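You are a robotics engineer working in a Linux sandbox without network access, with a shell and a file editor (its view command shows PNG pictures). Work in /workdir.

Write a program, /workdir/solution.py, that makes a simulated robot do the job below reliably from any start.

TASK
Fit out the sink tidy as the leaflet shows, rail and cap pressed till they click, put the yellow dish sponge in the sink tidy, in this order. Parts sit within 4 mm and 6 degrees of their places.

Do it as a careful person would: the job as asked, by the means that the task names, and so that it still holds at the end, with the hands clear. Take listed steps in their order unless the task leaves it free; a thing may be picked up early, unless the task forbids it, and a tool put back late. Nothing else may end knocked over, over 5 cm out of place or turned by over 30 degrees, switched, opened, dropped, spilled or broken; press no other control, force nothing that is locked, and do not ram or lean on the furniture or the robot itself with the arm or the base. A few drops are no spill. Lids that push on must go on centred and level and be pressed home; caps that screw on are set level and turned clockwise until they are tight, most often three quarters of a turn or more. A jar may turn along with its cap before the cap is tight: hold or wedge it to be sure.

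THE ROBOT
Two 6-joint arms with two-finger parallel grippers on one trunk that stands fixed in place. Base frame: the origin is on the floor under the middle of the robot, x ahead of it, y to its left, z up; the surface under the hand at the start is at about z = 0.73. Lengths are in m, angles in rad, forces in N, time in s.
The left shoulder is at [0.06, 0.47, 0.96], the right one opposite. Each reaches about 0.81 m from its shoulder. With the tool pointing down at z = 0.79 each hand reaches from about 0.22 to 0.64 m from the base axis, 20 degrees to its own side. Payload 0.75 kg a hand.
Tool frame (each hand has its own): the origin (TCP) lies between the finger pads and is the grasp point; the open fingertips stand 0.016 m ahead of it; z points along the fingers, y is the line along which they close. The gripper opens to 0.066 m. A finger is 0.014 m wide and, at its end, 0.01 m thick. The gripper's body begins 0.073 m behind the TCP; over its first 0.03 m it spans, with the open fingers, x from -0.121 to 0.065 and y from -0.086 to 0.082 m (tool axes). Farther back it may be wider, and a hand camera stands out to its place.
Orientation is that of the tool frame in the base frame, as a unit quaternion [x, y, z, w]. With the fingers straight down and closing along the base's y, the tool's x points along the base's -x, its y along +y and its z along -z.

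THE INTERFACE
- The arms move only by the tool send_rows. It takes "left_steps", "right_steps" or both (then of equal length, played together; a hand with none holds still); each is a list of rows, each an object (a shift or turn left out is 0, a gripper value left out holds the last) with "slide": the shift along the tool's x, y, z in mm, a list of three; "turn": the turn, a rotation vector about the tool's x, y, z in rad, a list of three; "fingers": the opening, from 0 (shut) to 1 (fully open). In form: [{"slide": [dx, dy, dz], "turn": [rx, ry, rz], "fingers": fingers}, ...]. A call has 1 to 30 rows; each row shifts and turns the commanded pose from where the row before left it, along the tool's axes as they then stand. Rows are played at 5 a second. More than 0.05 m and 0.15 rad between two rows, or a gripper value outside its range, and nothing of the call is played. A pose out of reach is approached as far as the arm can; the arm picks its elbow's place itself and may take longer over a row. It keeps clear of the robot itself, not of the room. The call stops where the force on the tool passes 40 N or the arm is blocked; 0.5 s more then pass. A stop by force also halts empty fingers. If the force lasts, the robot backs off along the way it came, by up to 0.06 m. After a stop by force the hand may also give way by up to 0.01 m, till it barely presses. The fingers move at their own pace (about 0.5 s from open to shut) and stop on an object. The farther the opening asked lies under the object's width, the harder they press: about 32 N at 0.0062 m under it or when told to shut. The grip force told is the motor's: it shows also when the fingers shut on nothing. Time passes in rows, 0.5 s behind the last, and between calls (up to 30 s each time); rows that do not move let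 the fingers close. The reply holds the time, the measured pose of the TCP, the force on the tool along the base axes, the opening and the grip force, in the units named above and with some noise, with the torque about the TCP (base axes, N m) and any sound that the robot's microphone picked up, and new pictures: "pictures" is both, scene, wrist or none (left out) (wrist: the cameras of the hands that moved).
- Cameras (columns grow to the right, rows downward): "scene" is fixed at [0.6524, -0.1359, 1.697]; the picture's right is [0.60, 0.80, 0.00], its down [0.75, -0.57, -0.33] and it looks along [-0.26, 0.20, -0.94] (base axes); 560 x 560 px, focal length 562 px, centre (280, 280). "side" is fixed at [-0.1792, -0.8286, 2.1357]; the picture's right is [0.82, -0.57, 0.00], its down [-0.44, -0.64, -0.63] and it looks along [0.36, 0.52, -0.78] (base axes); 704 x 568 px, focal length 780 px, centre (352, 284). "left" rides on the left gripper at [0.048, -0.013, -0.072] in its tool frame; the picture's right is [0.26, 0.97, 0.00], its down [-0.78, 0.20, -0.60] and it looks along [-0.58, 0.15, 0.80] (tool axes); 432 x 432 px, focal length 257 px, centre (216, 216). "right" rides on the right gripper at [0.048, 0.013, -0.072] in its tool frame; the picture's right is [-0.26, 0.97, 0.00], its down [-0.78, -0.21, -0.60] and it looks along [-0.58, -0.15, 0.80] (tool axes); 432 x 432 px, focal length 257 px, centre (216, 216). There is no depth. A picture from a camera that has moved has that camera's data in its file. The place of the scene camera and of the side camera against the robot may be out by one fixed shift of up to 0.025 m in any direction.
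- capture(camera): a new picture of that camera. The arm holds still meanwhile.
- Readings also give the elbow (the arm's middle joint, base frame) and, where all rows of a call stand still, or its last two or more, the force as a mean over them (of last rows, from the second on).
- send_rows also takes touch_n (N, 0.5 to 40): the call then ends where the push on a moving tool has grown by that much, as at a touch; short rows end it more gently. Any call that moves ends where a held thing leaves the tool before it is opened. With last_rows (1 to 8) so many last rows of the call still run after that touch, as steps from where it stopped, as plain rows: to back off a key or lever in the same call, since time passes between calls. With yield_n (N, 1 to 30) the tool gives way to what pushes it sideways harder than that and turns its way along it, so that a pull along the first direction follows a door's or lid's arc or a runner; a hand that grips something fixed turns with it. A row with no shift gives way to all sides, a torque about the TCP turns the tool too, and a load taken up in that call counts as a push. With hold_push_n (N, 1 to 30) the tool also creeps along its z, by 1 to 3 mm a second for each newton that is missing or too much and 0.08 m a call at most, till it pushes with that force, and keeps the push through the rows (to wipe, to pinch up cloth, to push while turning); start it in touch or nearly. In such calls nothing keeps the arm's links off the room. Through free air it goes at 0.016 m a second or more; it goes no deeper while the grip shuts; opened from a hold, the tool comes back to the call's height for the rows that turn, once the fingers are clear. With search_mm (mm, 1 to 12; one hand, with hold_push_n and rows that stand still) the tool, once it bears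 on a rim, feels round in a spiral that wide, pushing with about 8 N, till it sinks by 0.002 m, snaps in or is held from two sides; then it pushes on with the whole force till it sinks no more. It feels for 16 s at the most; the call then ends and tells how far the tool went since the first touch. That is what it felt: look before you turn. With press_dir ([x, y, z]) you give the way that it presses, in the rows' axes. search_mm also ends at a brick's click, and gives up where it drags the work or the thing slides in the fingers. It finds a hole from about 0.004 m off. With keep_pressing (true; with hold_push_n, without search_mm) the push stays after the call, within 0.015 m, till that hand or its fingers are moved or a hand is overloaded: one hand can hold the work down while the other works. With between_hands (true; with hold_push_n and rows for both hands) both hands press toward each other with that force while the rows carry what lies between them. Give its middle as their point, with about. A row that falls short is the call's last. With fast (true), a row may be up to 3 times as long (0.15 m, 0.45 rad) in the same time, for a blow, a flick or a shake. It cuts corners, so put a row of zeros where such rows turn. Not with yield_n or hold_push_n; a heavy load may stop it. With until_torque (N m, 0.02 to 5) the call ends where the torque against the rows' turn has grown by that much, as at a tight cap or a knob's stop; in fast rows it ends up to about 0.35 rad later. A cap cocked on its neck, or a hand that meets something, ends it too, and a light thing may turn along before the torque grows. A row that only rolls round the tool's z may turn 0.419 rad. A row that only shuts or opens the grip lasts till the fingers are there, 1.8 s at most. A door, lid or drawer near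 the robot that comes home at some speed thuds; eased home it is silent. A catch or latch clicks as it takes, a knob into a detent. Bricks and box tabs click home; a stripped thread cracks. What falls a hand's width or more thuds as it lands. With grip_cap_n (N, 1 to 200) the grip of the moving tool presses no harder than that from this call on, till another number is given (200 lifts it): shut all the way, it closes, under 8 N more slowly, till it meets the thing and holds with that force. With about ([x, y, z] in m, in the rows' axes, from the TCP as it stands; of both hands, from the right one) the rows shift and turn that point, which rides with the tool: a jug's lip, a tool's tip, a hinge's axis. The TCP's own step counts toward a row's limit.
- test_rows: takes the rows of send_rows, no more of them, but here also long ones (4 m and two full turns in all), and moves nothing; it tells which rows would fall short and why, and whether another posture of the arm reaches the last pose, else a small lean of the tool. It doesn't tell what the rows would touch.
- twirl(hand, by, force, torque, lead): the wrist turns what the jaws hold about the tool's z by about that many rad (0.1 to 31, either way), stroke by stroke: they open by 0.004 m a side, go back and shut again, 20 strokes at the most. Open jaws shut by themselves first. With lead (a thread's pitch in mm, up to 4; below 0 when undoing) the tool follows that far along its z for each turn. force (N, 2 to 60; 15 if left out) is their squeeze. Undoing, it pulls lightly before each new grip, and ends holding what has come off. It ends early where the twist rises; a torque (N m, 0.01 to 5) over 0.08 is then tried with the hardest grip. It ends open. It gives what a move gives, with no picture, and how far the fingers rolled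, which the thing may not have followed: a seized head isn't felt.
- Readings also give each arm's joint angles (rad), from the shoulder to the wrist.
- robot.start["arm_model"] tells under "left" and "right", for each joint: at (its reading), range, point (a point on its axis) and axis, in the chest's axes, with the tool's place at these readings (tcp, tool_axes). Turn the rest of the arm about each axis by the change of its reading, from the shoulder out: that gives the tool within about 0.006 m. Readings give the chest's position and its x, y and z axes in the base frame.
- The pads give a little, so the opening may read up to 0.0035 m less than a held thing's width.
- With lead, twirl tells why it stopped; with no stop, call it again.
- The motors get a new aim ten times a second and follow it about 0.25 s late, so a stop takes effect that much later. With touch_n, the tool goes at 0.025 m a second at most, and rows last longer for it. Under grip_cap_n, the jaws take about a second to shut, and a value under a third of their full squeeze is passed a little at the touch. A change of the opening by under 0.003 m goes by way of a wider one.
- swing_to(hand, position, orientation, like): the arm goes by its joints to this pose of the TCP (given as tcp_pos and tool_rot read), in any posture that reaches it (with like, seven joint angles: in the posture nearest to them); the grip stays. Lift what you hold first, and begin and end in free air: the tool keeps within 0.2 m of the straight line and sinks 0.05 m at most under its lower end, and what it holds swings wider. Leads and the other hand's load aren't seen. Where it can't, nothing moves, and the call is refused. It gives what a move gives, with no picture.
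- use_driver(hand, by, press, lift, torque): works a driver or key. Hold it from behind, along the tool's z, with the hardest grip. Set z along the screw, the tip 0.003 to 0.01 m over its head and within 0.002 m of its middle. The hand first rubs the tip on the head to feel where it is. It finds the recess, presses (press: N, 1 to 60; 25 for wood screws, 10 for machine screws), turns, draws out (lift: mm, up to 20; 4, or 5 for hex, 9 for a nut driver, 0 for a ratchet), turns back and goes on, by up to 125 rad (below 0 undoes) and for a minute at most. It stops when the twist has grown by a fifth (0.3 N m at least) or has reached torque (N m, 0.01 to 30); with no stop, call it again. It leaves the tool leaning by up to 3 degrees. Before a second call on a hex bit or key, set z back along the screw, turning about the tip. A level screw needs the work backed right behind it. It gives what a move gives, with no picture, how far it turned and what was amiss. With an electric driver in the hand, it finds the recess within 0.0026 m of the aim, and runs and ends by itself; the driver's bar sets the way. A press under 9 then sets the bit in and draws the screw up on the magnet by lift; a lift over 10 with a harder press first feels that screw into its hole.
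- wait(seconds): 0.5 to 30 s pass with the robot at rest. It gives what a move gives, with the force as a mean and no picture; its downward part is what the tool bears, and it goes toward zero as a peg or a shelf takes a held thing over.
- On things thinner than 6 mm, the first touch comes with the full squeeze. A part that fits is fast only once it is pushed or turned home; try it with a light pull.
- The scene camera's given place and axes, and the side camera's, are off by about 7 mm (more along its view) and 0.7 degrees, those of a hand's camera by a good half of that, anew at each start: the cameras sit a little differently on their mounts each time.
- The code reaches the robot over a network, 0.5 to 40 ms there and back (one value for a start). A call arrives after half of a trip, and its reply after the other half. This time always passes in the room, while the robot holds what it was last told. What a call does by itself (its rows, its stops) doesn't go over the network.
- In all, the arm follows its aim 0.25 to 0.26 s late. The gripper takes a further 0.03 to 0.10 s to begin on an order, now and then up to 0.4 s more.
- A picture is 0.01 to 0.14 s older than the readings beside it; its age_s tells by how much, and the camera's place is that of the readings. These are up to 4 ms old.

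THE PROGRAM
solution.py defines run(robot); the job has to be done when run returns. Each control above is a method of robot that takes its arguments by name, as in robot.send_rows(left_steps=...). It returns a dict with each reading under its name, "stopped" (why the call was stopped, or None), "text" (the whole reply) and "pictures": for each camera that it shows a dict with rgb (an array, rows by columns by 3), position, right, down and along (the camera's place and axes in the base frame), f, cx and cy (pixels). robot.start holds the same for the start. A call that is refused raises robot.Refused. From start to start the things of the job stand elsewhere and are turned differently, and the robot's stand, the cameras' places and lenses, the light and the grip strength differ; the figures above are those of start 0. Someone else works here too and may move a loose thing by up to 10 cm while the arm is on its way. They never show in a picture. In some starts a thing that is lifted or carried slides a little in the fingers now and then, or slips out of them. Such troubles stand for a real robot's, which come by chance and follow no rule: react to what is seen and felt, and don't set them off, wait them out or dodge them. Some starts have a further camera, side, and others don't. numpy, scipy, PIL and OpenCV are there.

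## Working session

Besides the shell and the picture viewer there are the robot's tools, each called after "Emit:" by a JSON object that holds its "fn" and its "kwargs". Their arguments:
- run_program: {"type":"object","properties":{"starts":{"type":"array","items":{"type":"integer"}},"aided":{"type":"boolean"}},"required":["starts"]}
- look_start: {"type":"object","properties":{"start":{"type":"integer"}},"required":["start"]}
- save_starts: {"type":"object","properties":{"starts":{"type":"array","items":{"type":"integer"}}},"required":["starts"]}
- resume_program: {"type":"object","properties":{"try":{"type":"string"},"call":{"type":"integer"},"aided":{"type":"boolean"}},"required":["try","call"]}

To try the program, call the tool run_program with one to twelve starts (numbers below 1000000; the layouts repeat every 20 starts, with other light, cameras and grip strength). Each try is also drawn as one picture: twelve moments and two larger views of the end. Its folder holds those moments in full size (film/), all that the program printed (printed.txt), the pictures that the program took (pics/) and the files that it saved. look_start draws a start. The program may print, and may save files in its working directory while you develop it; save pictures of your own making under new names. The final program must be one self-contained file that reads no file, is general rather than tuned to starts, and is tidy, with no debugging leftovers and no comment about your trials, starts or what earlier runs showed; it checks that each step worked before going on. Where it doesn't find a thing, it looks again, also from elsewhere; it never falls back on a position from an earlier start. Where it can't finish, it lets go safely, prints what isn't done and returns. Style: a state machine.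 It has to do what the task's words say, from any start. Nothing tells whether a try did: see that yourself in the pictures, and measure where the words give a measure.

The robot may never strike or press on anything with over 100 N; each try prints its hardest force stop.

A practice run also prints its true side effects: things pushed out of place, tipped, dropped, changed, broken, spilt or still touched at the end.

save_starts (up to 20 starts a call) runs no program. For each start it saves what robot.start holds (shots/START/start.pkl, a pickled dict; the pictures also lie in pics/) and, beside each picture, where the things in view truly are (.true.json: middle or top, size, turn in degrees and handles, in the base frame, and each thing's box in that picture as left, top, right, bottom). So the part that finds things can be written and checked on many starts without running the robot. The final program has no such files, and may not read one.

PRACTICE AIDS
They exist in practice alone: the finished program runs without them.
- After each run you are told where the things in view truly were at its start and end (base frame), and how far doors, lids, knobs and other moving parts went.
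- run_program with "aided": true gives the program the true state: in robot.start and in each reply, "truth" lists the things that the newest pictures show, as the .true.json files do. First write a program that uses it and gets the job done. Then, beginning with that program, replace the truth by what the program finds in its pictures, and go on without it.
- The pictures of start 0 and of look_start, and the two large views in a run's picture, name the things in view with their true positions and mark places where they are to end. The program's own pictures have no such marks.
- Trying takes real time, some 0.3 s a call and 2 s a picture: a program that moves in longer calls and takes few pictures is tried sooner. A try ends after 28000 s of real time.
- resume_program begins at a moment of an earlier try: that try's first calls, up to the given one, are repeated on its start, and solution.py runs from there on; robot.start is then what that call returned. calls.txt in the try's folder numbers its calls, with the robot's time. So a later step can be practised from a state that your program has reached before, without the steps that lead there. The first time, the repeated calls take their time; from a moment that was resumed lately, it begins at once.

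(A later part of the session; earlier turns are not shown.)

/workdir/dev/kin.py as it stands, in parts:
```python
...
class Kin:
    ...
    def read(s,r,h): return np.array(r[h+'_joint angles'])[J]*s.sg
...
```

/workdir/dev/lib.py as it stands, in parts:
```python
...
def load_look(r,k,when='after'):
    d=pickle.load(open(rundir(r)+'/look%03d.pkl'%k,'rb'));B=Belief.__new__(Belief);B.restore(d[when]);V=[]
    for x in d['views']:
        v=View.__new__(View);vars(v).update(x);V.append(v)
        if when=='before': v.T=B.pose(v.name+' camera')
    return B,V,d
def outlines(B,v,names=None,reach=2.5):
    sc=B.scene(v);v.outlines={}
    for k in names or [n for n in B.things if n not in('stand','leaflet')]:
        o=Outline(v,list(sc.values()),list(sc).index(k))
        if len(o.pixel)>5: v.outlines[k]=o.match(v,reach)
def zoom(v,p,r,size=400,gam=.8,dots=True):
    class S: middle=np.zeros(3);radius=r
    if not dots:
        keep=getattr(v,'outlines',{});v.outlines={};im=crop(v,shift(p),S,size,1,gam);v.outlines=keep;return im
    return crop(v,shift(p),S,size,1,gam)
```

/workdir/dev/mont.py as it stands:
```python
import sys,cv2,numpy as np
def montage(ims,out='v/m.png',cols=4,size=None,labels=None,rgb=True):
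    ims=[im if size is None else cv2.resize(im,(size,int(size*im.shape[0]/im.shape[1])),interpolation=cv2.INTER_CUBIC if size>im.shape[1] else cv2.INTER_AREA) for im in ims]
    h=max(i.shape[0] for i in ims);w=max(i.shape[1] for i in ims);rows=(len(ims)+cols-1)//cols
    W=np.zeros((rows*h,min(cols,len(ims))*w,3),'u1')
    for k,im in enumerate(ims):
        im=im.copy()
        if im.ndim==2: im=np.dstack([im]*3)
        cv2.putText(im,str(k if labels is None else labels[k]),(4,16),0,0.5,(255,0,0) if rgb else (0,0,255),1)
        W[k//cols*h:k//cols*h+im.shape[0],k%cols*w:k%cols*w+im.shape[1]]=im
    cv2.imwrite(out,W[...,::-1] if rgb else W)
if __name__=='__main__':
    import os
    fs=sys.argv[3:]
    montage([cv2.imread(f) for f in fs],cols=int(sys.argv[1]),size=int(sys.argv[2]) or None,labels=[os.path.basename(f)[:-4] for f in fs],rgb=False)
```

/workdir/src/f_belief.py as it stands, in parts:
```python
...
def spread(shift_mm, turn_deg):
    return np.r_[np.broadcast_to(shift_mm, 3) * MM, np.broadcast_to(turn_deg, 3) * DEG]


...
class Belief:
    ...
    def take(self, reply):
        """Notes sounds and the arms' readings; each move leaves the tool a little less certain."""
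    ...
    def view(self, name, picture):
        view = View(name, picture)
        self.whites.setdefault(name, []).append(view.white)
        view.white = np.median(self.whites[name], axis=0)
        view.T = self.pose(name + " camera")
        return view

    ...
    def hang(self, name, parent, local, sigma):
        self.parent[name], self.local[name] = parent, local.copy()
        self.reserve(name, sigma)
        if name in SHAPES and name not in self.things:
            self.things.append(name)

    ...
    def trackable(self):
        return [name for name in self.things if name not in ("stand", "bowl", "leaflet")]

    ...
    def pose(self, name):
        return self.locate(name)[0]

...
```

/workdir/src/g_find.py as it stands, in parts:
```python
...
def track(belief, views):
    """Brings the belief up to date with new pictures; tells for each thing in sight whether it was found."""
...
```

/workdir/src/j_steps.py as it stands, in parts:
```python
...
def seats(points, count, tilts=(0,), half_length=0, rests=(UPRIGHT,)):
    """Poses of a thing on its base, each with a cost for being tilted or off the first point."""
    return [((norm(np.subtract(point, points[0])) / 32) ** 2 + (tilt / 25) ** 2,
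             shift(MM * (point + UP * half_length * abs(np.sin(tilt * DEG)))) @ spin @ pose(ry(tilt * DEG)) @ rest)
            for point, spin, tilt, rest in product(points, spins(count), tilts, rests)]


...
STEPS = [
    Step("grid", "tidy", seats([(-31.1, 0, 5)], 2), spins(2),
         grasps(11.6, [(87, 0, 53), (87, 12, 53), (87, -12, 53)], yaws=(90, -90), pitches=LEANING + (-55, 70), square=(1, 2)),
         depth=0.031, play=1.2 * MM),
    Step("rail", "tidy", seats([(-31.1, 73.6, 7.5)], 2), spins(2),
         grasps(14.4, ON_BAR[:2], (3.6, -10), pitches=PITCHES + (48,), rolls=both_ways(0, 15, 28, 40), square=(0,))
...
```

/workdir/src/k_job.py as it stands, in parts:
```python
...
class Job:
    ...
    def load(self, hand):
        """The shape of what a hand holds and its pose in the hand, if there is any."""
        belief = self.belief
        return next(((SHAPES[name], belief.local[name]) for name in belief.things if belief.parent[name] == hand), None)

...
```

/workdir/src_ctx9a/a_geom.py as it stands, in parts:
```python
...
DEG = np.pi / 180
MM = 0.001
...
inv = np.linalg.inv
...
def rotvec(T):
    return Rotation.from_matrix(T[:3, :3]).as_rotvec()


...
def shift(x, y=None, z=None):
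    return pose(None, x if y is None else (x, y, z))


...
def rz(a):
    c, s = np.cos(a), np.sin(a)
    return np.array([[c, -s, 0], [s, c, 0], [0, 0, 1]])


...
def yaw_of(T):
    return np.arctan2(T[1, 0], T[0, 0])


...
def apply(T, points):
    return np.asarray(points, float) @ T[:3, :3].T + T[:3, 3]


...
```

View /workdir/v/m.png

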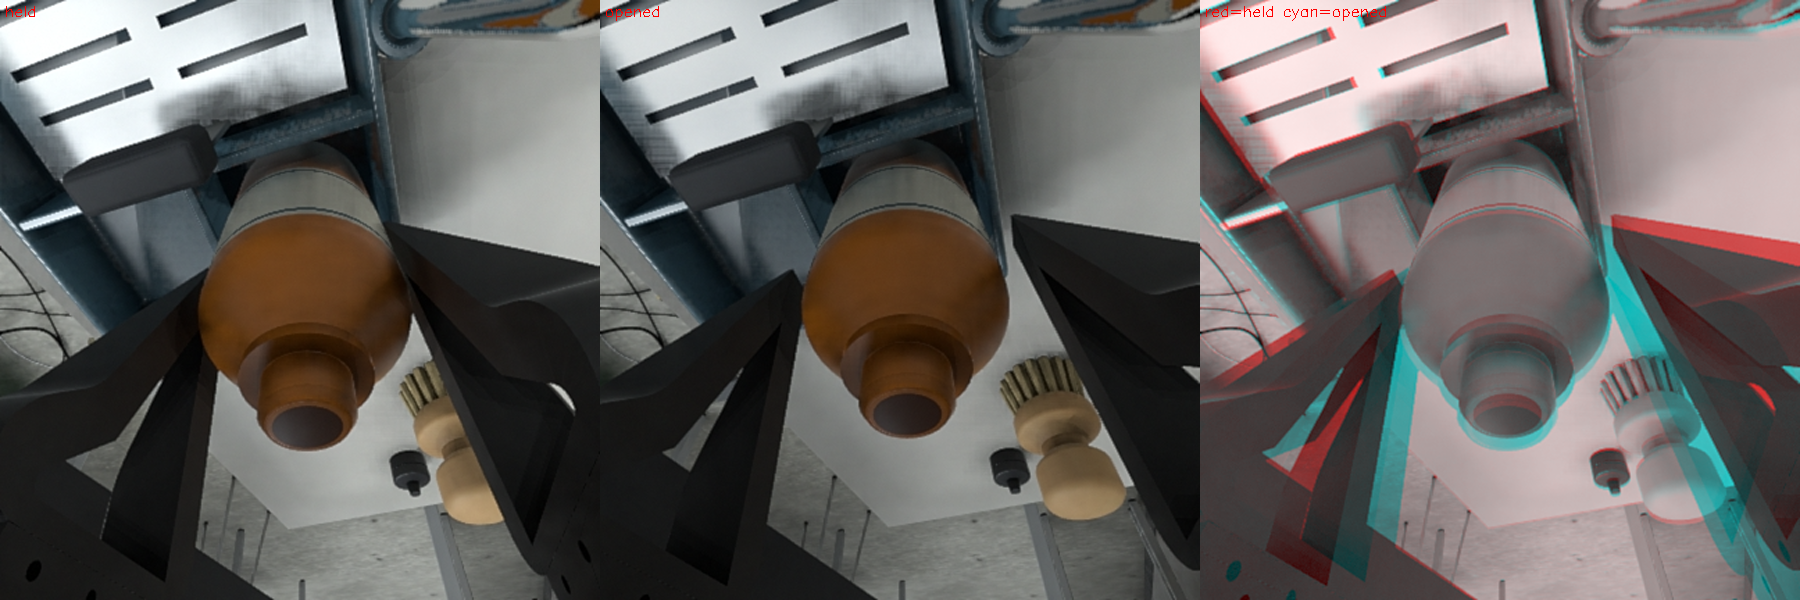

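```bash
cd /workdir && cat > dev/q22.py <<'E'
exec(open("/workdir/dev/lib.py").read())
o=pickle.load(open('runs/028_start75/exp.pkl','rb'))
B,V,d=load_look('027_start75',34);st=STEPS[2]
def show(t):
    L=inv(B.pose('tidy'))@B.pose('bottle');G=inv(B.pose('tidy'))@B.pose('grid');print(t,(L[:3,3]-st.seats[0][1][:3,3])/MM,'tilt',rotvec(L@inv(pose(rz(yaw_of(L)))))/DEG,'grid',G[:3,3]/MM)
show('judge');L=inv(B.pose('tidy'))@B.pose('bottle')
B.take(o[1][0]);B.hang('bottle','tidy',shift(*L[:2,3],.0055),spread((2.5,2.5,.5),(.1,.1,2)))
v=B.view('right',o[1][1]);track(B,[v]);show('opened')
outlines(B,v,B.trackable());ims=[zoom(v,apply(B.pose('tidy'),(.07,.02,.035)),.07,800)]
for k in (35,43,53):
    B,V,d=load_look('027_start75',k);show(k)
B,V,d=load_look('027_start75',43);v=V[0];outlines(B,v,B.trackable());ims.append(zoom(v,apply(B.pose('tidy'),(.07,.02,.035)),.07,800))
montage(ims,cols=2,size=800)
E
./py dev/q22.py
```

```text
judge [ 0.29 -0.    1.83] tilt [-0.3   0.12  0.  ] grid [-30.09  -1.03   5.57]
  support tidy 177/51 rail 31/51 grid 68/50 bottle 134/95 brush 54/96 cap 32/100
  loose hands 0.7116935483870968 0.7087576374745418
  refind tidy 0 173 0.653179190751445
  refind tidy 0.12 169 0.6449704142011834
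  refind rail 0 36 0.7777777777777778
  refind rail 0.12 36 0.6666666666666666
  refind grid 0 68 0.5294117647058824
  refind grid 0.12 64 0.796875
opened [-0.24  0.37  1.17] tilt [-0.04  0.06  0.  ] grid [-31.66   1.79   5.57]
35 [ 1.12 -0.19  1.07] tilt [-0.07  0.06  0.  ] grid [-30.28  -1.07   5.58]
43 [ 2.61 -0.34  0.93] tilt [-0.09 -0.07 -0.  ] grid [-29.82  -0.98   5.56]
53 [ 1.87 -0.08  1.01] tilt [-0.1  -0.05 -0.  ] grid [-30.04  -0.75   5.56]
```

View /workdir/v/m.png

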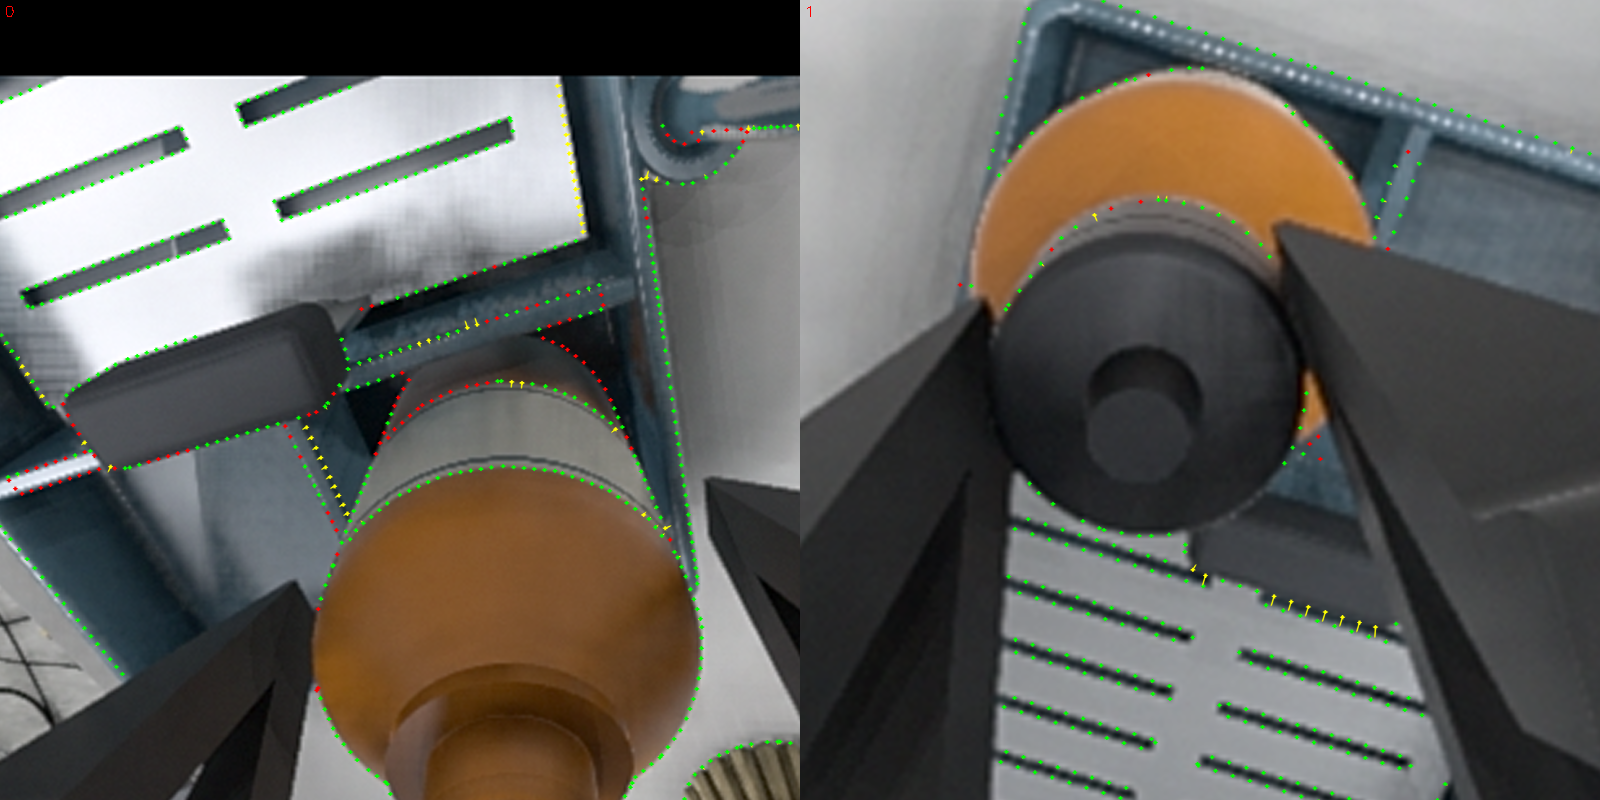

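```bash
cd /workdir && cat build && ls src dev && wc -l src/*.py && grep -n "# dev" src/*.py | wc -l
```

```text
#!/usr/bin/env python3
import sys,glob,re
s='\n\n\n'.join(open(f).read().strip('\n') for f in sorted(glob.glob('/workdir/src/*.py')))+'\n'
if sys.argv[1]=='dev':
    s+=open('/workdir/dev/tail.py').read()
    for f in sys.argv[2:]: s+='\n'+open(f).read()
else: s=''.join(l for l in s.splitlines(True) if not l.rstrip().endswith('# dev'))
compile(s,'solution.py','exec')
open('/workdir/solution.py','w').write(s);print(len(s.splitlines()),'lines')
dev:
ba.py
ba1.py
ba2.py
ba3.py
ba4.py
ba5.py
c1.py
c2.py
carry.py
dim.json
ed.py
err.py
err2.py
falls.py
fin.py
fm.py
fric.py
g0.py
g1.py
g2.py
g3.py
g4.py
g5.py
g6.py
g7.py
hist.py
kin.py
kin0.py
l1.py
l2.py
l3.py
l4.py
lib.py
lib0.py
models.py
mont.py
off.py
ov0.py
p1.py
p2.py
p3.py
p4.py
p5.py
p6.py
p7.py
p8.py
p9.py
q1.py
q10.py
q11.py
q12.py
q13.py
q14.py
q15.py
q16.py
q17.py
q18.py
q19.py
q2.py
q20.py
q20.sh
q21.py
q22.py
q3.py
q5.py
q6.py
q7.py
q8.py
q9.py
r1.py
r2.py
slide.py
stiff.py
stress.py
stress2.py
sum.py
t1.py
t2.py
t3.py
t4.py
t5.py
t6.py
tail.py
th.py
x1.py
x1a.py
x1b.py
x2.py

src:
a_geom.py
b_shape.py
c_models.py
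d_view.py
e_kin.py
f_belief.py
g_find.py
h_arm.py
i_plan.py
j_steps.py
k_job.py
   97 src/a_geom.py
   88 src/b_shape.py
   83 src/c_models.py
  162 src/d_view.py
   49 src/e_kin.py
  231 src/f_belief.py
  274 src/g_find.py
  122 src/h_arm.py
  150 src/i_plan.py
  243 src/j_steps.py
  502 src/k_job.py
 2001 total
32
```

```bash
cd /workdir && cp -r src src_ctx10a && ./build final && sed -n 1,520p solution.py
```

```text
1977 lines
from collections import Counter
from copy import deepcopy
from dataclasses import dataclass, replace
from functools import cached_property, lru_cache
from itertools import product

import cv2
import numpy as np
from scipy.ndimage import distance_transform_edt, map_coordinates, maximum_filter
from scipy.spatial import ConvexHull
from scipy.spatial.transform import Rotation

DEG = np.pi / 180
MM = 0.001
TABLE_Z = 0.73
UP = np.array([0.0, 0.0, 1.0])
HANDS = ("left", "right")
inv = np.linalg.inv
norm = np.linalg.norm


# ---------------------------------------------------------------- poses

def rot(v):
    return cv2.Rodrigues(np.asarray(v, float))[0]


def rotvec(T):
    return Rotation.from_matrix(T[:3, :3]).as_rotvec()


def pose(R=None, p=(0, 0, 0)):
    T = np.eye(4)
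    if R is not None:
        T[:3, :3] = R
    T[:3, 3] = p
    return T


def shift(x, y=None, z=None):
    return pose(None, x if y is None else (x, y, z))


def rx(a):
    c, s = np.cos(a), np.sin(a)
    return np.array([[1, 0, 0], [0, c, -s], [0, s, c]])


def ry(a):
    c, s = np.cos(a), np.sin(a)
    return np.array([[c, 0, s], [0, 1, 0], [-s, 0, c]])


def rz(a):
    c, s = np.cos(a), np.sin(a)
    return np.array([[c, -s, 0], [s, c, 0], [0, 0, 1]])


def on_table(x, y, yaw=0.0):
    return pose(rz(yaw), (x, y, TABLE_Z))


def spins(count):
    return [pose(rz(2 * np.pi * k / count)) for k in range(count)]


def yaw_of(T):
    return np.arctan2(T[1, 0], T[0, 0])


def tilt_of(T):
    return np.arccos(np.clip(T[2, 2], -1, 1))


def wrap(a, period=2 * np.pi):
    return (a + period / 2) % period - period / 2


def apply(T, points):
    return np.asarray(points, float) @ T[:3, :3].T + T[:3, 3]


def nudge(T, d):
    """T shifted by d[:3] and turned by d[3:] about its own origin, in base axes."""
    return pose(rot(d[3:]) @ T[:3, :3], T[:3, 3] + d[:3])


def gap(A, B):
    """The nudge that takes A to B."""
    return np.r_[B[:3, 3] - A[:3, 3], rotvec(B @ inv(A))]


def tool_pose(p, yaw=0.0, pitch=0.0, roll=0.0):
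    """Fingers down, turned by yaw; pitch leans them to the way the camera faces, roll sideways."""
    return pose(rz(yaw) @ rx(roll) @ ry(np.pi - pitch), p)


# ---------------------------------------------------------------- shapes

NOTHING, BLUE, ORANGE, WOOD, BLACK, YELLOW, PALE, STEEL, SLOT, RIM, HOLE, CHROME, BRISTLE, INK, FINGER, MASK = range(16)
LONGEST_EDGE = 0.05


class Shape:
    """A rigid union of convex solids, each given as (material, corner points)."""

    def __init__(self, solids):
        self.solids = [points for _, points in solids]
        self.points = np.vstack(self.solids)
        self.material = np.array([m for m, _ in solids])
        planes, first, pieces = [], [], []
        for k, (_, points) in enumerate(solids):
            hull = ConvexHull(points)
            first.append(sum(map(len, planes)))
            planes.append(np.unique(hull.equations.round(6), axis=0))
            for i, j in np.argwhere(hull.neighbors > np.arange(len(hull.neighbors))[:, None]):
                a, b = hull.equations[i], hull.equations[hull.neighbors[i, j]]
                if a[:3] @ b[:3] < 0.99999:
                    start, end = points[np.delete(hull.simplices[i], j)]
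                    marks = np.linspace(start, end, 2 + int(norm(end - start) / LONGEST_EDGE))
                    pieces += [(edge, (a, b), k) for edge in zip(marks, marks[1:])]
        self.planes, self.first = np.vstack(planes), np.array(first)
        self.edges, self.faces, self.owner = map(np.array, zip(*pieces))
        self.centres = np.array([np.mean(p, axis=0) for _, p in solids])
        self.middle = (self.points.min(0) + self.points.max(0)) / 2
        self.radius = norm(self.points - self.middle, axis=1).max()

    @cached_property
    def dots(self):
        """Points all over the surface."""
        spacing, dots = np.clip(self.radius / 18, 0.005, 0.015), []
        for corners in self.solids:
            for a, b, c in corners[ConvexHull(corners).simplices]:
                n = 1 + int(max(norm(b - a), norm(c - a)) / spacing)
                u, v = np.triu_indices(n + 1)
                dots.append(a + np.outer(u, b - a) / n + np.outer(n - v, c - a) / n)
        dots = np.vstack(dots)
        return dots[np.unique((dots / spacing).round(), axis=0, return_index=True)[1]]

    def cast(self, origin, rays):
        """Depth and solid that each ray meets first; inf where it meets none."""
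        depth, solid = np.full(len(rays), np.inf), np.zeros(len(rays), int)
        near = norm(np.cross(rays, self.middle - origin), axis=1) < self.radius * norm(rays, axis=1)
        if near.any():
            slope = self.planes[:, :3].astype("f4") @ rays[near].T.astype("f4") + np.float32(1e-12)
            t = -(self.planes @ np.r_[origin, 1]).astype("f4")[:, None] / slope
            enter = np.maximum.reduceat(np.where(slope < 0, t, -9), self.first)
            leave = np.minimum.reduceat(np.where(slope > 0, t, 9), self.first)
            enter = np.where((enter < leave) & (enter > 0), enter, np.inf)
            depth[near], solid[near] = enter.min(0), enter.argmin(0)
        return depth, solid

    def distance(self, points):
        """A lower bound of each point's distance from the shape, below zero inside."""
        return np.maximum.reduceat(self.planes[:, :3] @ points.T + self.planes[:, 3:], self.first).min(0)


def box(x0, x1, y0, y1, z0, z1):
    return MM * np.array([(x, y, z) for x in (x0, x1) for y in (y0, y1) for z in (z0, z1)], float)


def disc(r, z, x=0.0, y=0.0, n=24):
    a = np.arange(n) * 2 * np.pi / n
    r = r * (1 + 3.3 / n ** 2)
    return MM * np.c_[x + r * np.cos(a), y + r * np.sin(a), np.full(n, z)]


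def turned(profile, x=0.0, y=0.0, n=24):
    """A convex solid of revolution from (radius, height) pairs."""
    return np.vstack([disc(r, z, x, y, n) for r, z in profile])


def rounded(hx, hy, r, z, x=0.0, y=0.0):
    a = np.array([k * 90 + j * 30 for k in range(4) for j in range(4)]) * DEG
    sx, sy = np.repeat([1, -1, -1, 1], 4), np.repeat([1, 1, -1, -1], 4)
    return MM * np.c_[x + sx * (hx - r) + r * np.cos(a), y + sy * (hy - r) + r * np.sin(a), np.full(16, z)]


def rod(a, b, r, n=16):
    a, b = np.array(a, float) * MM, np.array(b, float) * MM
    u = (b - a) / norm(b - a)
    circle = disc(r, 0, n=n) @ np.array([np.cross([0, 1, 0], u), [0, 1, 0], u])
    return np.vstack([a + circle, b + circle])


# ---------------------------------------------------------------- the things, in mm

def tidy_solids():
    """Origin under the middle of the body; x points to the pockets, y to the sockets."""
    rings = [rounded(124.8, 62.2, 4, 0), rounded(128, 65.7, 5, 32.1), rounded(128, 65.7, 5, 34.1),
             rounded(126.8, 64.5, 3.8, 35.1), rounded(122.3, 59.7, 1.5, 1.5), rounded(124, 61.7, 1, 35.1)]
    pieces = [[4 * k + j for j in range(4)] for k in range(4)] + [[4 * k + 3, (4 * k + 4) % 16] for k in range(4)]
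    solids = [(BLUE, np.vstack([ring[piece] for ring in rings])) for piece in pieces]
    solids += [(BLUE, box(-123, 123, -60, 60, 1.5, 5)),
               (BLUE, box(62.3, 65.9, -61, 61, 1, 34.2)), (RIM, box(62.3, 65.9, -57, 57, 34.2, 34.25)),
               (BLUE, box(64.1, 124, -1.8, 1.8, 1, 34.2)), (RIM, box(68, 120, -1.8, 1.8, 34.2, 34.25))]
    for x in (-106.2, 44.0):
        solids += [(BLUE, turned([(9, 0), (9, 34.3)], x, 73.6, 16)), (HOLE, turned([(4.2, 34.3), (4.2, 34.35)], x, 73.6, 16))]
    return solids


def grid_solids():
    solids = [(STEEL, box(-89.1, 89.1, -57.5, 57.5, 3.3, 4.8))]
    for s in (1, -1):
        solids += [(SLOT, box(x - 1.5, x + 1.5, s * 5.2, s * 48.9, 4.8, 4.85)) for x in np.linspace(-70, 70, 11)]
        tab = [rounded(5.8 - e, 18 - e, 3.5 - e, z, s * 87) for e, z in ((2, 41.8), (0, 43.8), (0, 57.1), (2, 59.1))]
        solids += [(BLACK, np.vstack(tab)), (MASK, box(s * 84, s * 87, -16, 16, 4.8, 41.8))]
    return solids


def rail_solids():
    """Origin midway between the feet of the legs."""
    bend = [(58.7 + 16.3 * np.cos(a), 98.3 + 16.3 * np.sin(a)) for a in np.linspace(0, np.pi / 2, 4)]
    wire = [(75, 0)] + bend + [(44.8, 114.6)]
    return [(BLACK, rod((-44.8, 0, 114.6), (44.8, 0, 114.6), 7.2))] + [
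        (CHROME, rod((s * a[0], 0, a[1]), (s * b[0], 0, b[1]), 3.7, 12)) for s in (1, -1) for a, b in zip(wire, wire[1:])]


def bowl_solids():
    bands = ((STEEL, ((98, 0), (94, 0), (123, 73), (119, 73))), (RIM, ((124, 73), (118, 73), (124, 74), (118, 74))))
    return [(material, MM * np.array([(r * np.cos(b), r * np.sin(b), z) for b in (a, a + np.pi / 12) for r, z in band]))
            for a in np.arange(24) * np.pi / 12 for material, band in bands]


def leaflet_solids():
    """A card that leans back from its lower edge, with the larger drawings on it."""
    lean = ry(-60 * DEG).T
    drawing = np.array([(h, y, z) for h, y in ((3, 45), (25, 18), (0, -45), (-27, -18)) for z in (0, 0.5)])
    centres = ((196, 152), (187, 52), (176, -49), (182, -150), (52, 53), (60, -50), (64, -151))
    return [(PALE, box(0, 306, -210, 210, -3, 0) @ lean)] + [(INK, MM * (drawing + (h, y, 0)) @ lean) for h, y in centres]


def finger_solids(side, across=(-1.1, 8.8), thickness=1.6):
    """In the tool frame, with the pad at y = 0."""
    tip = [(x, y, 15.6) for x in across for y in (-0.1, thickness)]
    middle = [(x, y, -25) for x in (-15.3, 17) for y in (3.7, 19)]
    root = [(x, y, z) for x, z, ys in ((25, -37, (5, 19)), (30, -49, (6, 25)), (-26, -56, (7, 24)), (10, -67, (8, 24)))
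            for y in ys]
    return [(FINGER, MM * np.array(tip + middle) * [1, side, 1]), (MASK, MM * np.array(middle + root) * [1, side, 1])]


SHAPES = {name: Shape(solids) for name, solids in {
    "tidy": tidy_solids(),
    "grid": grid_solids(),
    "rail": rail_solids(),
    "block": [(WOOD, box(-94.5, 94.5, -24.8, 24.8, 0, 39.3))],
    "bottle": [(ORANGE, turned([(23.5, 0), (25.7, 3), (25.7, 37.2)])), (PALE, turned([(25.7, 37.2), (25.7, 71.6)])),
               (ORANGE, turned([(25.7, 71.6), (25.7, 78.1), (23.8, 83.5), (14.4, 92.8)])),
               (ORANGE, turned([(13.8, 92.8), (13.8, 96.9)], n=16)),
               (ORANGE, turned([(9.2, 96.9), (9.2, 105.1), (8, 106.3)], n=16))],
    "cap": [(BLACK, turned([(13.6, 0), (13.6, 16.6), (12.6, 17.6)])), (BLACK, turned([(4.5, 17.6), (3.8, 26.4)], n=12))],
    "brush": [(BRISTLE, turned([(24.6, 0), (20.8, 23.7)])),
              (WOOD, turned([(20.8, 23.7), (22.8, 26.7), (22.8, 35.8), (12.4, 43.4)])),
              (WOOD, turned([(12.4, 48.8), (18.7, 56.6), (18.6, 72.1), (11.6, 77), (4, 78)])),
              (MASK, turned([(12, 43.4), (12, 48.8)], n=12))],
    "sponge": [(YELLOW, box(-43, 43, -27, 27, 7, 32)), (MASK, box(-43, 43, -27, 27, 0, 7))],
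    "bowl": bowl_solids(),
    "leaflet": leaflet_solids(),
    "stand": [(MASK, box(-60, 178, -640, 640, 790, 833))],
    "finger+": finger_solids(1),
    "finger-": finger_solids(-1),
    "gripper": [(MASK, np.vstack([box(-22, 22, -86, 86, -102, -73), box(-32, 32, -32, 32, -102, -76)])),
                (MASK, box(-121, -20, -28, 28, -145, -73)), (MASK, box(-38, 34, -38, 38, -230, -90))],
    "lens": [(MASK, box(36, 66, -26, 26, -98, -71))],
    "forearm": [(MASK, box(-30, 300, -38, 38, -30, 30))],
    "upper arm": [(MASK, box(-35, 35, -45, 45, -30, 330))],
}.items()}
PADDED = {name: Shape(finger_solids(side, (-7, 8.8), 10)) for name, side in (("finger+", 1), ("finger-", -1))}


# ---------------------------------------------------------------- pictures

def ramp(x, low, high):
    return np.clip((x - low) / (high - low), 0, 1)


def coldness(colour):
    return (colour[..., 2] - colour[..., 0]) / (colour[..., 2] + colour[..., 0] + 0.12)


def looks_like(colour):
    """How well white-balanced colours fit each material, from 0 to 1."""
    light, cold = colour[..., 1], coldness(colour)
    blue, warm = ramp(cold, 0.04, 0.11), ramp(-cold, 0.05, 0.14)
    pale = (1 - blue) * (1 - warm) * ramp(light, 0.3, 0.45)
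    black = ramp(light, 0.52, 0.36) * (1 - warm) * ramp(cold, 0.16, 0.09)
    fits = {BLUE: blue, RIM: blue, ORANGE: warm, WOOD: warm, YELLOW: warm, BRISTLE: ramp(-cold, 0.02, 0.08),
            BLACK: black, FINGER: black, SLOT: 1 - warm, HOLE: 1 - warm,
            PALE: pale, STEEL: np.maximum(pale, 0.5 * blue), INK: ramp(light, 0.85, 0.65)}
    return np.stack([fits.get(material, np.ones_like(light)) for material in range(MASK + 1)], -1)


class View:
    """One picture, with the place of its camera as the robot gave it."""

    def __init__(self, name, picture):
        self.name = name
        self.given = pose(np.array([picture[k] for k in ("right", "down", "along")]).T, picture["position"])
        self.given[:3, :3] = rot(rotvec(self.given))
        self.T = self.given.copy()
        self.f, self.centre = picture["f"], np.array([picture["cx"], picture["cy"]]) - 0.5
        self.rgb = picture["rgb"]
        self.size = np.array(self.rgb.shape[1::-1])
        self.white = self.table_colour()

    def table_colour(self):
        """The colour of the bare table, or failing that of the pale parts of the picture."""
        pixels = np.mgrid[0:self.size[0]:6, 0:self.size[1]:6].reshape(2, -1).T
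        colours = self.rgb[pixels[:, 1], pixels[:, 0]].astype(float)
        spots = self.on_plane(pixels, TABLE_Z)
        pale = (np.ptp(colours, axis=1) < 0.26 * colours.max(1)) & (colours[:, 1] > 0.6 * np.percentile(colours[:, 1], 93))
        table = pale & (abs(spots[:, 0] - 0.48) < 0.24) & (abs(spots[:, 1]) < 0.45)
        colours = colours[table if table.sum() > 150 else pale if pale.any() else slice(None)]
        return np.median(colours[colours[:, 1] >= np.percentile(colours[:, 1], 35)], axis=0) + 1

    def project(self, points):
        local = (np.asarray(points) - self.T[:3, 3]) @ self.T[:3, :3]
        return local[..., :2] / np.maximum(local[..., 2:], 1e-3) * self.f + self.centre

    def depth(self, points):
        return (np.asarray(points) - self.T[:3, 3]) @ self.T[:3, 2]

    def rays(self, pixels):
        flat = (np.asarray(pixels, float) - self.centre) / self.f
        return np.concatenate([flat, np.ones_like(flat[..., :1])], -1) @ self.T[:3, :3].T

    def on_plane(self, pixels, z):
        rays = self.rays(pixels)
        return self.T[:3, 3] + rays * (z - self.T[2, 3]) / np.minimum(rays[..., 2:], -1e-3)

    def inside(self, pixels, margin=0):
        return np.all((pixels >= margin) & (pixels <= self.size - 1 - margin), axis=-1)

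    def sample(self, pixels):
        """White-balanced colours at the pixels."""
        return np.stack([map_coordinates(self.rgb[..., c], [pixels[..., 1], pixels[..., 0]], "f4", order=1, mode="nearest")
                         for c in range(3)], -1) / self.white

    def cast(self, scene, pixels):
        """Depth, scene entry and material seen at the pixels; scene lists (shape, pose)."""
        rays = self.rays(pixels)
        depth, which, material = np.full(len(rays), np.inf), np.full(len(rays), -1), np.zeros(len(rays), int)
        for k, (shape, T) in enumerate(scene):
            d, solid = shape.cast(apply(inv(T), self.T[:3, 3]), rays @ T[:3, :3])
            hit = d < depth
            depth[hit], which[hit], material[hit] = d[hit], k, shape.material[solid[hit]]
        return depth, which, material


class Outline:
    """Points on the visible outlines of one shape in one view, and the picture's edges that match them."""

    def __init__(self, view, scene, k):
        shape, T = scene[k]
        facing = shape.faces @ np.r_[apply(inv(T), view.T[:3, 3]), 1] > 0
        index = np.flatnonzero((facing[:, 0] != facing[:, 1]) & (shape.material[shape.owner] != MASK))
        ends = apply(T, shape.edges[index])
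        depth = view.depth(ends)
        index, ends = index[depth.min(1) > 0.015], ends[depth.min(1) > 0.015]
        length = np.minimum(norm(np.diff(view.project(ends), axis=1)[:, 0], axis=1), 1000)
        spacing = np.clip(length.sum() / 40, 2, 4)
        marks = np.arange(spacing / 2, length.sum(), spacing)
        e = np.searchsorted(np.cumsum(length), marks)
        corners, owner, along = shape.edges[index[e]], shape.owner[index[e]], (np.cumsum(length)[e] - marks) / length[e]
        self.local = corners[:, 0] + along[:, None] * (corners[:, 1] - corners[:, 0])
        points = apply(T, self.local)
        self.pixel = view.project(points)
        tangent = np.diff(view.project(ends[e]), axis=1)[:, 0]
        self.normal = tangent[:, ::-1] * [1, -1] / (norm(tangent, axis=1)[:, None] + 1e-9)
        inward = view.project(points + 0.01 * (apply(T, shape.centres[owner]) - points)) - self.pixel
        self.normal *= np.where((inward * self.normal).sum(1) > 0, -1, 1)[:, None]
        self.inner = shape.material[owner]
        self.plain = ~np.isin(self.inner, (BRISTLE, STEEL)) & ((self.inner != BLUE) | (self.local[:, 2] > 0.012))
        self.keep(view.inside(self.pixel, 3))
        n, depth = len(self.local), view.depth(apply(T, self.local))
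        d, which, material = view.cast(scene, np.vstack([self.pixel + s * self.normal for s in (-0.4, 0.4, 2, -2)]))
        d, which, material = d.reshape(4, n), which.reshape(4, n), material.reshape(4, n)
        self.outer = material[1]
        seen = (which[0] == k) & (material[0] == self.inner) & (d[1] > depth - 0.004)
        seen &= (which[3] == k) | (d[3] > depth)
        self.keep(seen & (material[1] == material[2]) & contrasts(self.inner, self.outer))

    def keep(self, chosen):
        for key, value in vars(self).items():
            setattr(self, key, value[chosen])

    def match(self, view, reach):
        """Looks up to reach pixels to both sides of each point for an edge with the right colours."""
        steps = np.arange(-np.ceil(reach) - 2.5, np.ceil(reach) + 2.6, 0.5)
        line = self.pixel[:, None] + steps[:, None] * self.normal[:, None]
        side = (self.normal[:, ::-1] * [1, -1])[:, None]
        colour = sum(view.sample(line + s * side) for s in (-1, 0, 1)) / 3
        n, rows = len(steps), np.arange(len(self.pixel))
        change = colour[:, 5:n - 3] - colour[:, 3:n - 5]
        light = change.mean(2)
        strength = np.sqrt(light ** 2 + 4 * ((change - light[..., None]) ** 2).mean(2))
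        fits = looks_like(colour)
        inner, outer = fits[rows, :, self.inner], fits[rows, :, self.outer]
        glossy = (self.inner == BLACK) & (self.outer == ORANGE)
        inner[glossy] = ramp(-coldness(colour[glossy]), 0.4, 0.25)
        fit = np.maximum(inner[:, :n - 8], inner[:, 1:n - 7]) * np.maximum(outer[:, 8:], outer[:, 7:-1])
        own = np.isin(self.inner, COLOURED) & (self.outer == NOTHING)
        fit[own] *= (1 - np.minimum(inner[own, 8:], inner[own, 7:-1])) * ramp(colour[own, 8:, 1], 0.2, 0.33)
        darker = np.isin(self.inner, (BLACK, FINGER, SLOT, HOLE))
        fit[darker] *= light[darker] > 0
        fit[self.inner == RIM] *= light[self.inner == RIM] < 0
        peak = (strength[:, 1:-1] >= strength[:, :-2]) & (strength[:, 1:-1] > strength[:, 2:])
        quality = peak * fit[:, 1:-1] * np.sqrt(ramp(strength[:, 1:-1], 0.015, 0.2)) * view.inside(line[:, 5:-5], 2)
        best = (quality * np.exp(-0.5 * (steps[5:-5] / (0.7 * reach)) ** 2)).argmax(1)
        a, b, c = (strength[rows, best + j] for j in range(3))
        self.offset = steps[best + 5] + 0.25 * (a - c) / np.minimum(a - 2 * b + c, -1e-9) * peak[rows, best]
        self.quality = np.where(quality[rows, best] > 0.2, quality[rows, best], 0)
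        self.target = self.pixel + self.offset[:, None] * self.normal
        return self

    def agreed(self):
        """For each plainly visible point, whether the picture has its edge there; of the slots, all alike, few count."""
        counted = self.plain & ((self.inner != SLOT) | (np.arange(len(self.inner)) % 11 == 0))
        return ((self.quality > 0) & (abs(self.offset) < 1.2))[counted]


WARM = (ORANGE, WOOD, YELLOW, BRISTLE)
COLOURED = WARM + (BLUE, BLACK, FINGER)


def contrasts(inner, outer):
    """Whether an outline between these two materials shows in a picture."""
    return ~((inner == outer) | np.isin(outer, (FINGER, MASK)) | np.isin(inner, WARM) & np.isin(outer, WARM)
             | (inner == PALE) & (outer == NOTHING) | (inner == FINGER) & (outer == BLACK)
             | (inner == RIM) & (outer != BLUE) | (inner == BLUE) & np.isin(outer, (RIM, HOLE)))


# ---------------------------------------------------------------- arm geometry

UPPER_ARM, ELBOW_BEND, FOREARM, WRIST = np.hypot(0.3, 0.06), np.arctan2(0.06, 0.3), 0.3, 0.1997
LOWEST_JOINTS = np.array([-2.0, -1.0, 0.5, -1.9, 0.25, -2.9])
HIGHEST_JOINTS = np.array([2.0, 1.15, 2.6, 1.9, 2.1, 2.9])
FLANGE = ry(np.pi / 2)
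SHOULDER = {"left": np.array([0.06, 0.47, 0.96]), "right": np.array([0.06, -0.47, 0.96])}


def links(hand, q):
    """Poses of upper arm, forearm and tool at these joint angles, and the tool's Jacobian."""
    upper = pose(rz(q[0]) @ ry(q[1] + ELBOW_BEND), SHOULDER[hand])
    fore = pose(rz(q[0]) @ ry(q[1] + q[2] - np.pi / 2), upper[:3, 3] + UPPER_ARM * upper[:3, 2])
    wrist = fore[:3, 3] + FOREARM * fore[:3, 0]
    R = fore[:3, :3] @ rx(q[3]) @ ry(q[4])
    tool = pose(R @ rx(q[5]) @ FLANGE, wrist + WRIST * R[:, 0])
    axes = np.array([UP, upper[:3, 1], upper[:3, 1], fore[:3, 0], R[:, 1], R[:, 0]])
    pivots = np.array([upper[:3, 3], upper[:3, 3], fore[:3, 3], wrist, wrist, wrist])
    return upper, fore, tool, np.vstack([np.cross(axes, tool[:3, 3] - pivots).T, axes.T])


def forward(hand, q):
    return links(hand, q)[2]


def backward(hand, T):
    """Joint angles for a tool pose; out of reach the arm is stretched towards it."""
    wrist = T[:3, 3] - WRIST * T[:3, 2] - SHOULDER[hand]
    d = np.clip(norm(wrist), 0.05, UPPER_ARM + FOREARM - 1e-5)
    waist = np.arctan2(wrist[1], wrist[0])
    lift = np.arccos(wrist[2] / norm(wrist)) - np.arccos((UPPER_ARM ** 2 + d ** 2 - FOREARM ** 2) / (2 * UPPER_ARM * d))
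    elbow = np.pi - np.arccos((UPPER_ARM ** 2 + FOREARM ** 2 - d ** 2) / (2 * UPPER_ARM * FOREARM))
    M = (rz(waist) @ ry(lift + elbow - np.pi / 2)).T @ T[:3, :3] @ FLANGE.T
    return np.array([waist, lift - ELBOW_BEND, elbow + ELBOW_BEND, np.arctan2(M[1, 0], -M[2, 0]),
                     np.arccos(np.clip(M[0, 0], -1, 1)), np.arctan2(M[0, 1], M[0, 2])])


def hand_parts(T, width):
    return {"finger+": T @ shift(0, width / 2, 0), "finger-": T @ shift(0, -width / 2, 0), "gripper": T, "lens": T}


def room_in_joints(q):
    return min((q - LOWEST_JOINTS).min(), (HIGHEST_JOINTS - q).min())


def read_pose(reply, hand):
    return pose(Rotation.from_quat(reply[hand + "_tool_rot"]).as_matrix(), reply[hand + "_tcp_pos"])


# ---------------------------------------------------------------- what is believed about the world

def spread(shift_mm, turn_deg):
    return np.r_[np.broadcast_to(shift_mm, 3) * MM, np.broadcast_to(turn_deg, 3) * DEG]


def lever(p):
    """How a nudge of a frame moves a frame fixed to it at the offset p."""
    A = np.eye(6)
    A[:3, 3:] = np.cross(p, np.eye(3))
    return A


def both(R):
    return np.kron(np.eye(2), R)


class Belief:
    """One Kalman filter over the arms' flaws, the cameras' mounts and the poses of all things.

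    Every frame hangs on a parent: the table (None), a hand, or another thing.
    """

    def __init__(self, start):
        self.parent, self.local, self.slot, self.P = {}, {}, {}, np.zeros((0, 0))
        self.joints, self.width, self.offsets, self.mount = {}, {}, {}, {}
        self.things, self.whites, self.heard = [], {}, ""
        self.take(start)
        for hand in HANDS:
            self.offsets[hand] = np.zeros(6)
            self.reserve(hand + " joints", np.full(6, 0.035))
            self.hang(hand + " base", None, on_table(0.4, 0), spread(3, 0.3))
            self.hang(hand, None, np.eye(4), spread(2, 0.3))
            self.mount[hand] = inv(read_pose(start, hand)) @ View(hand, start["pictures"][hand]).given
            self.hang(hand + " camera", hand, self.mount[hand], spread(2.5, 0.3))
            usual = backward(hand, tool_pose((0.42, SHOULDER[hand][1] / 3, 0.82)))
            J = self.tool(hand, usual)[1][:3]
            self.refine(lambda: [(J, np.zeros(3), np.full(3, 0.007 ** -2))], 1)
        self.hang("stand", None, np.eye(4), spread(1, 0.1))
```

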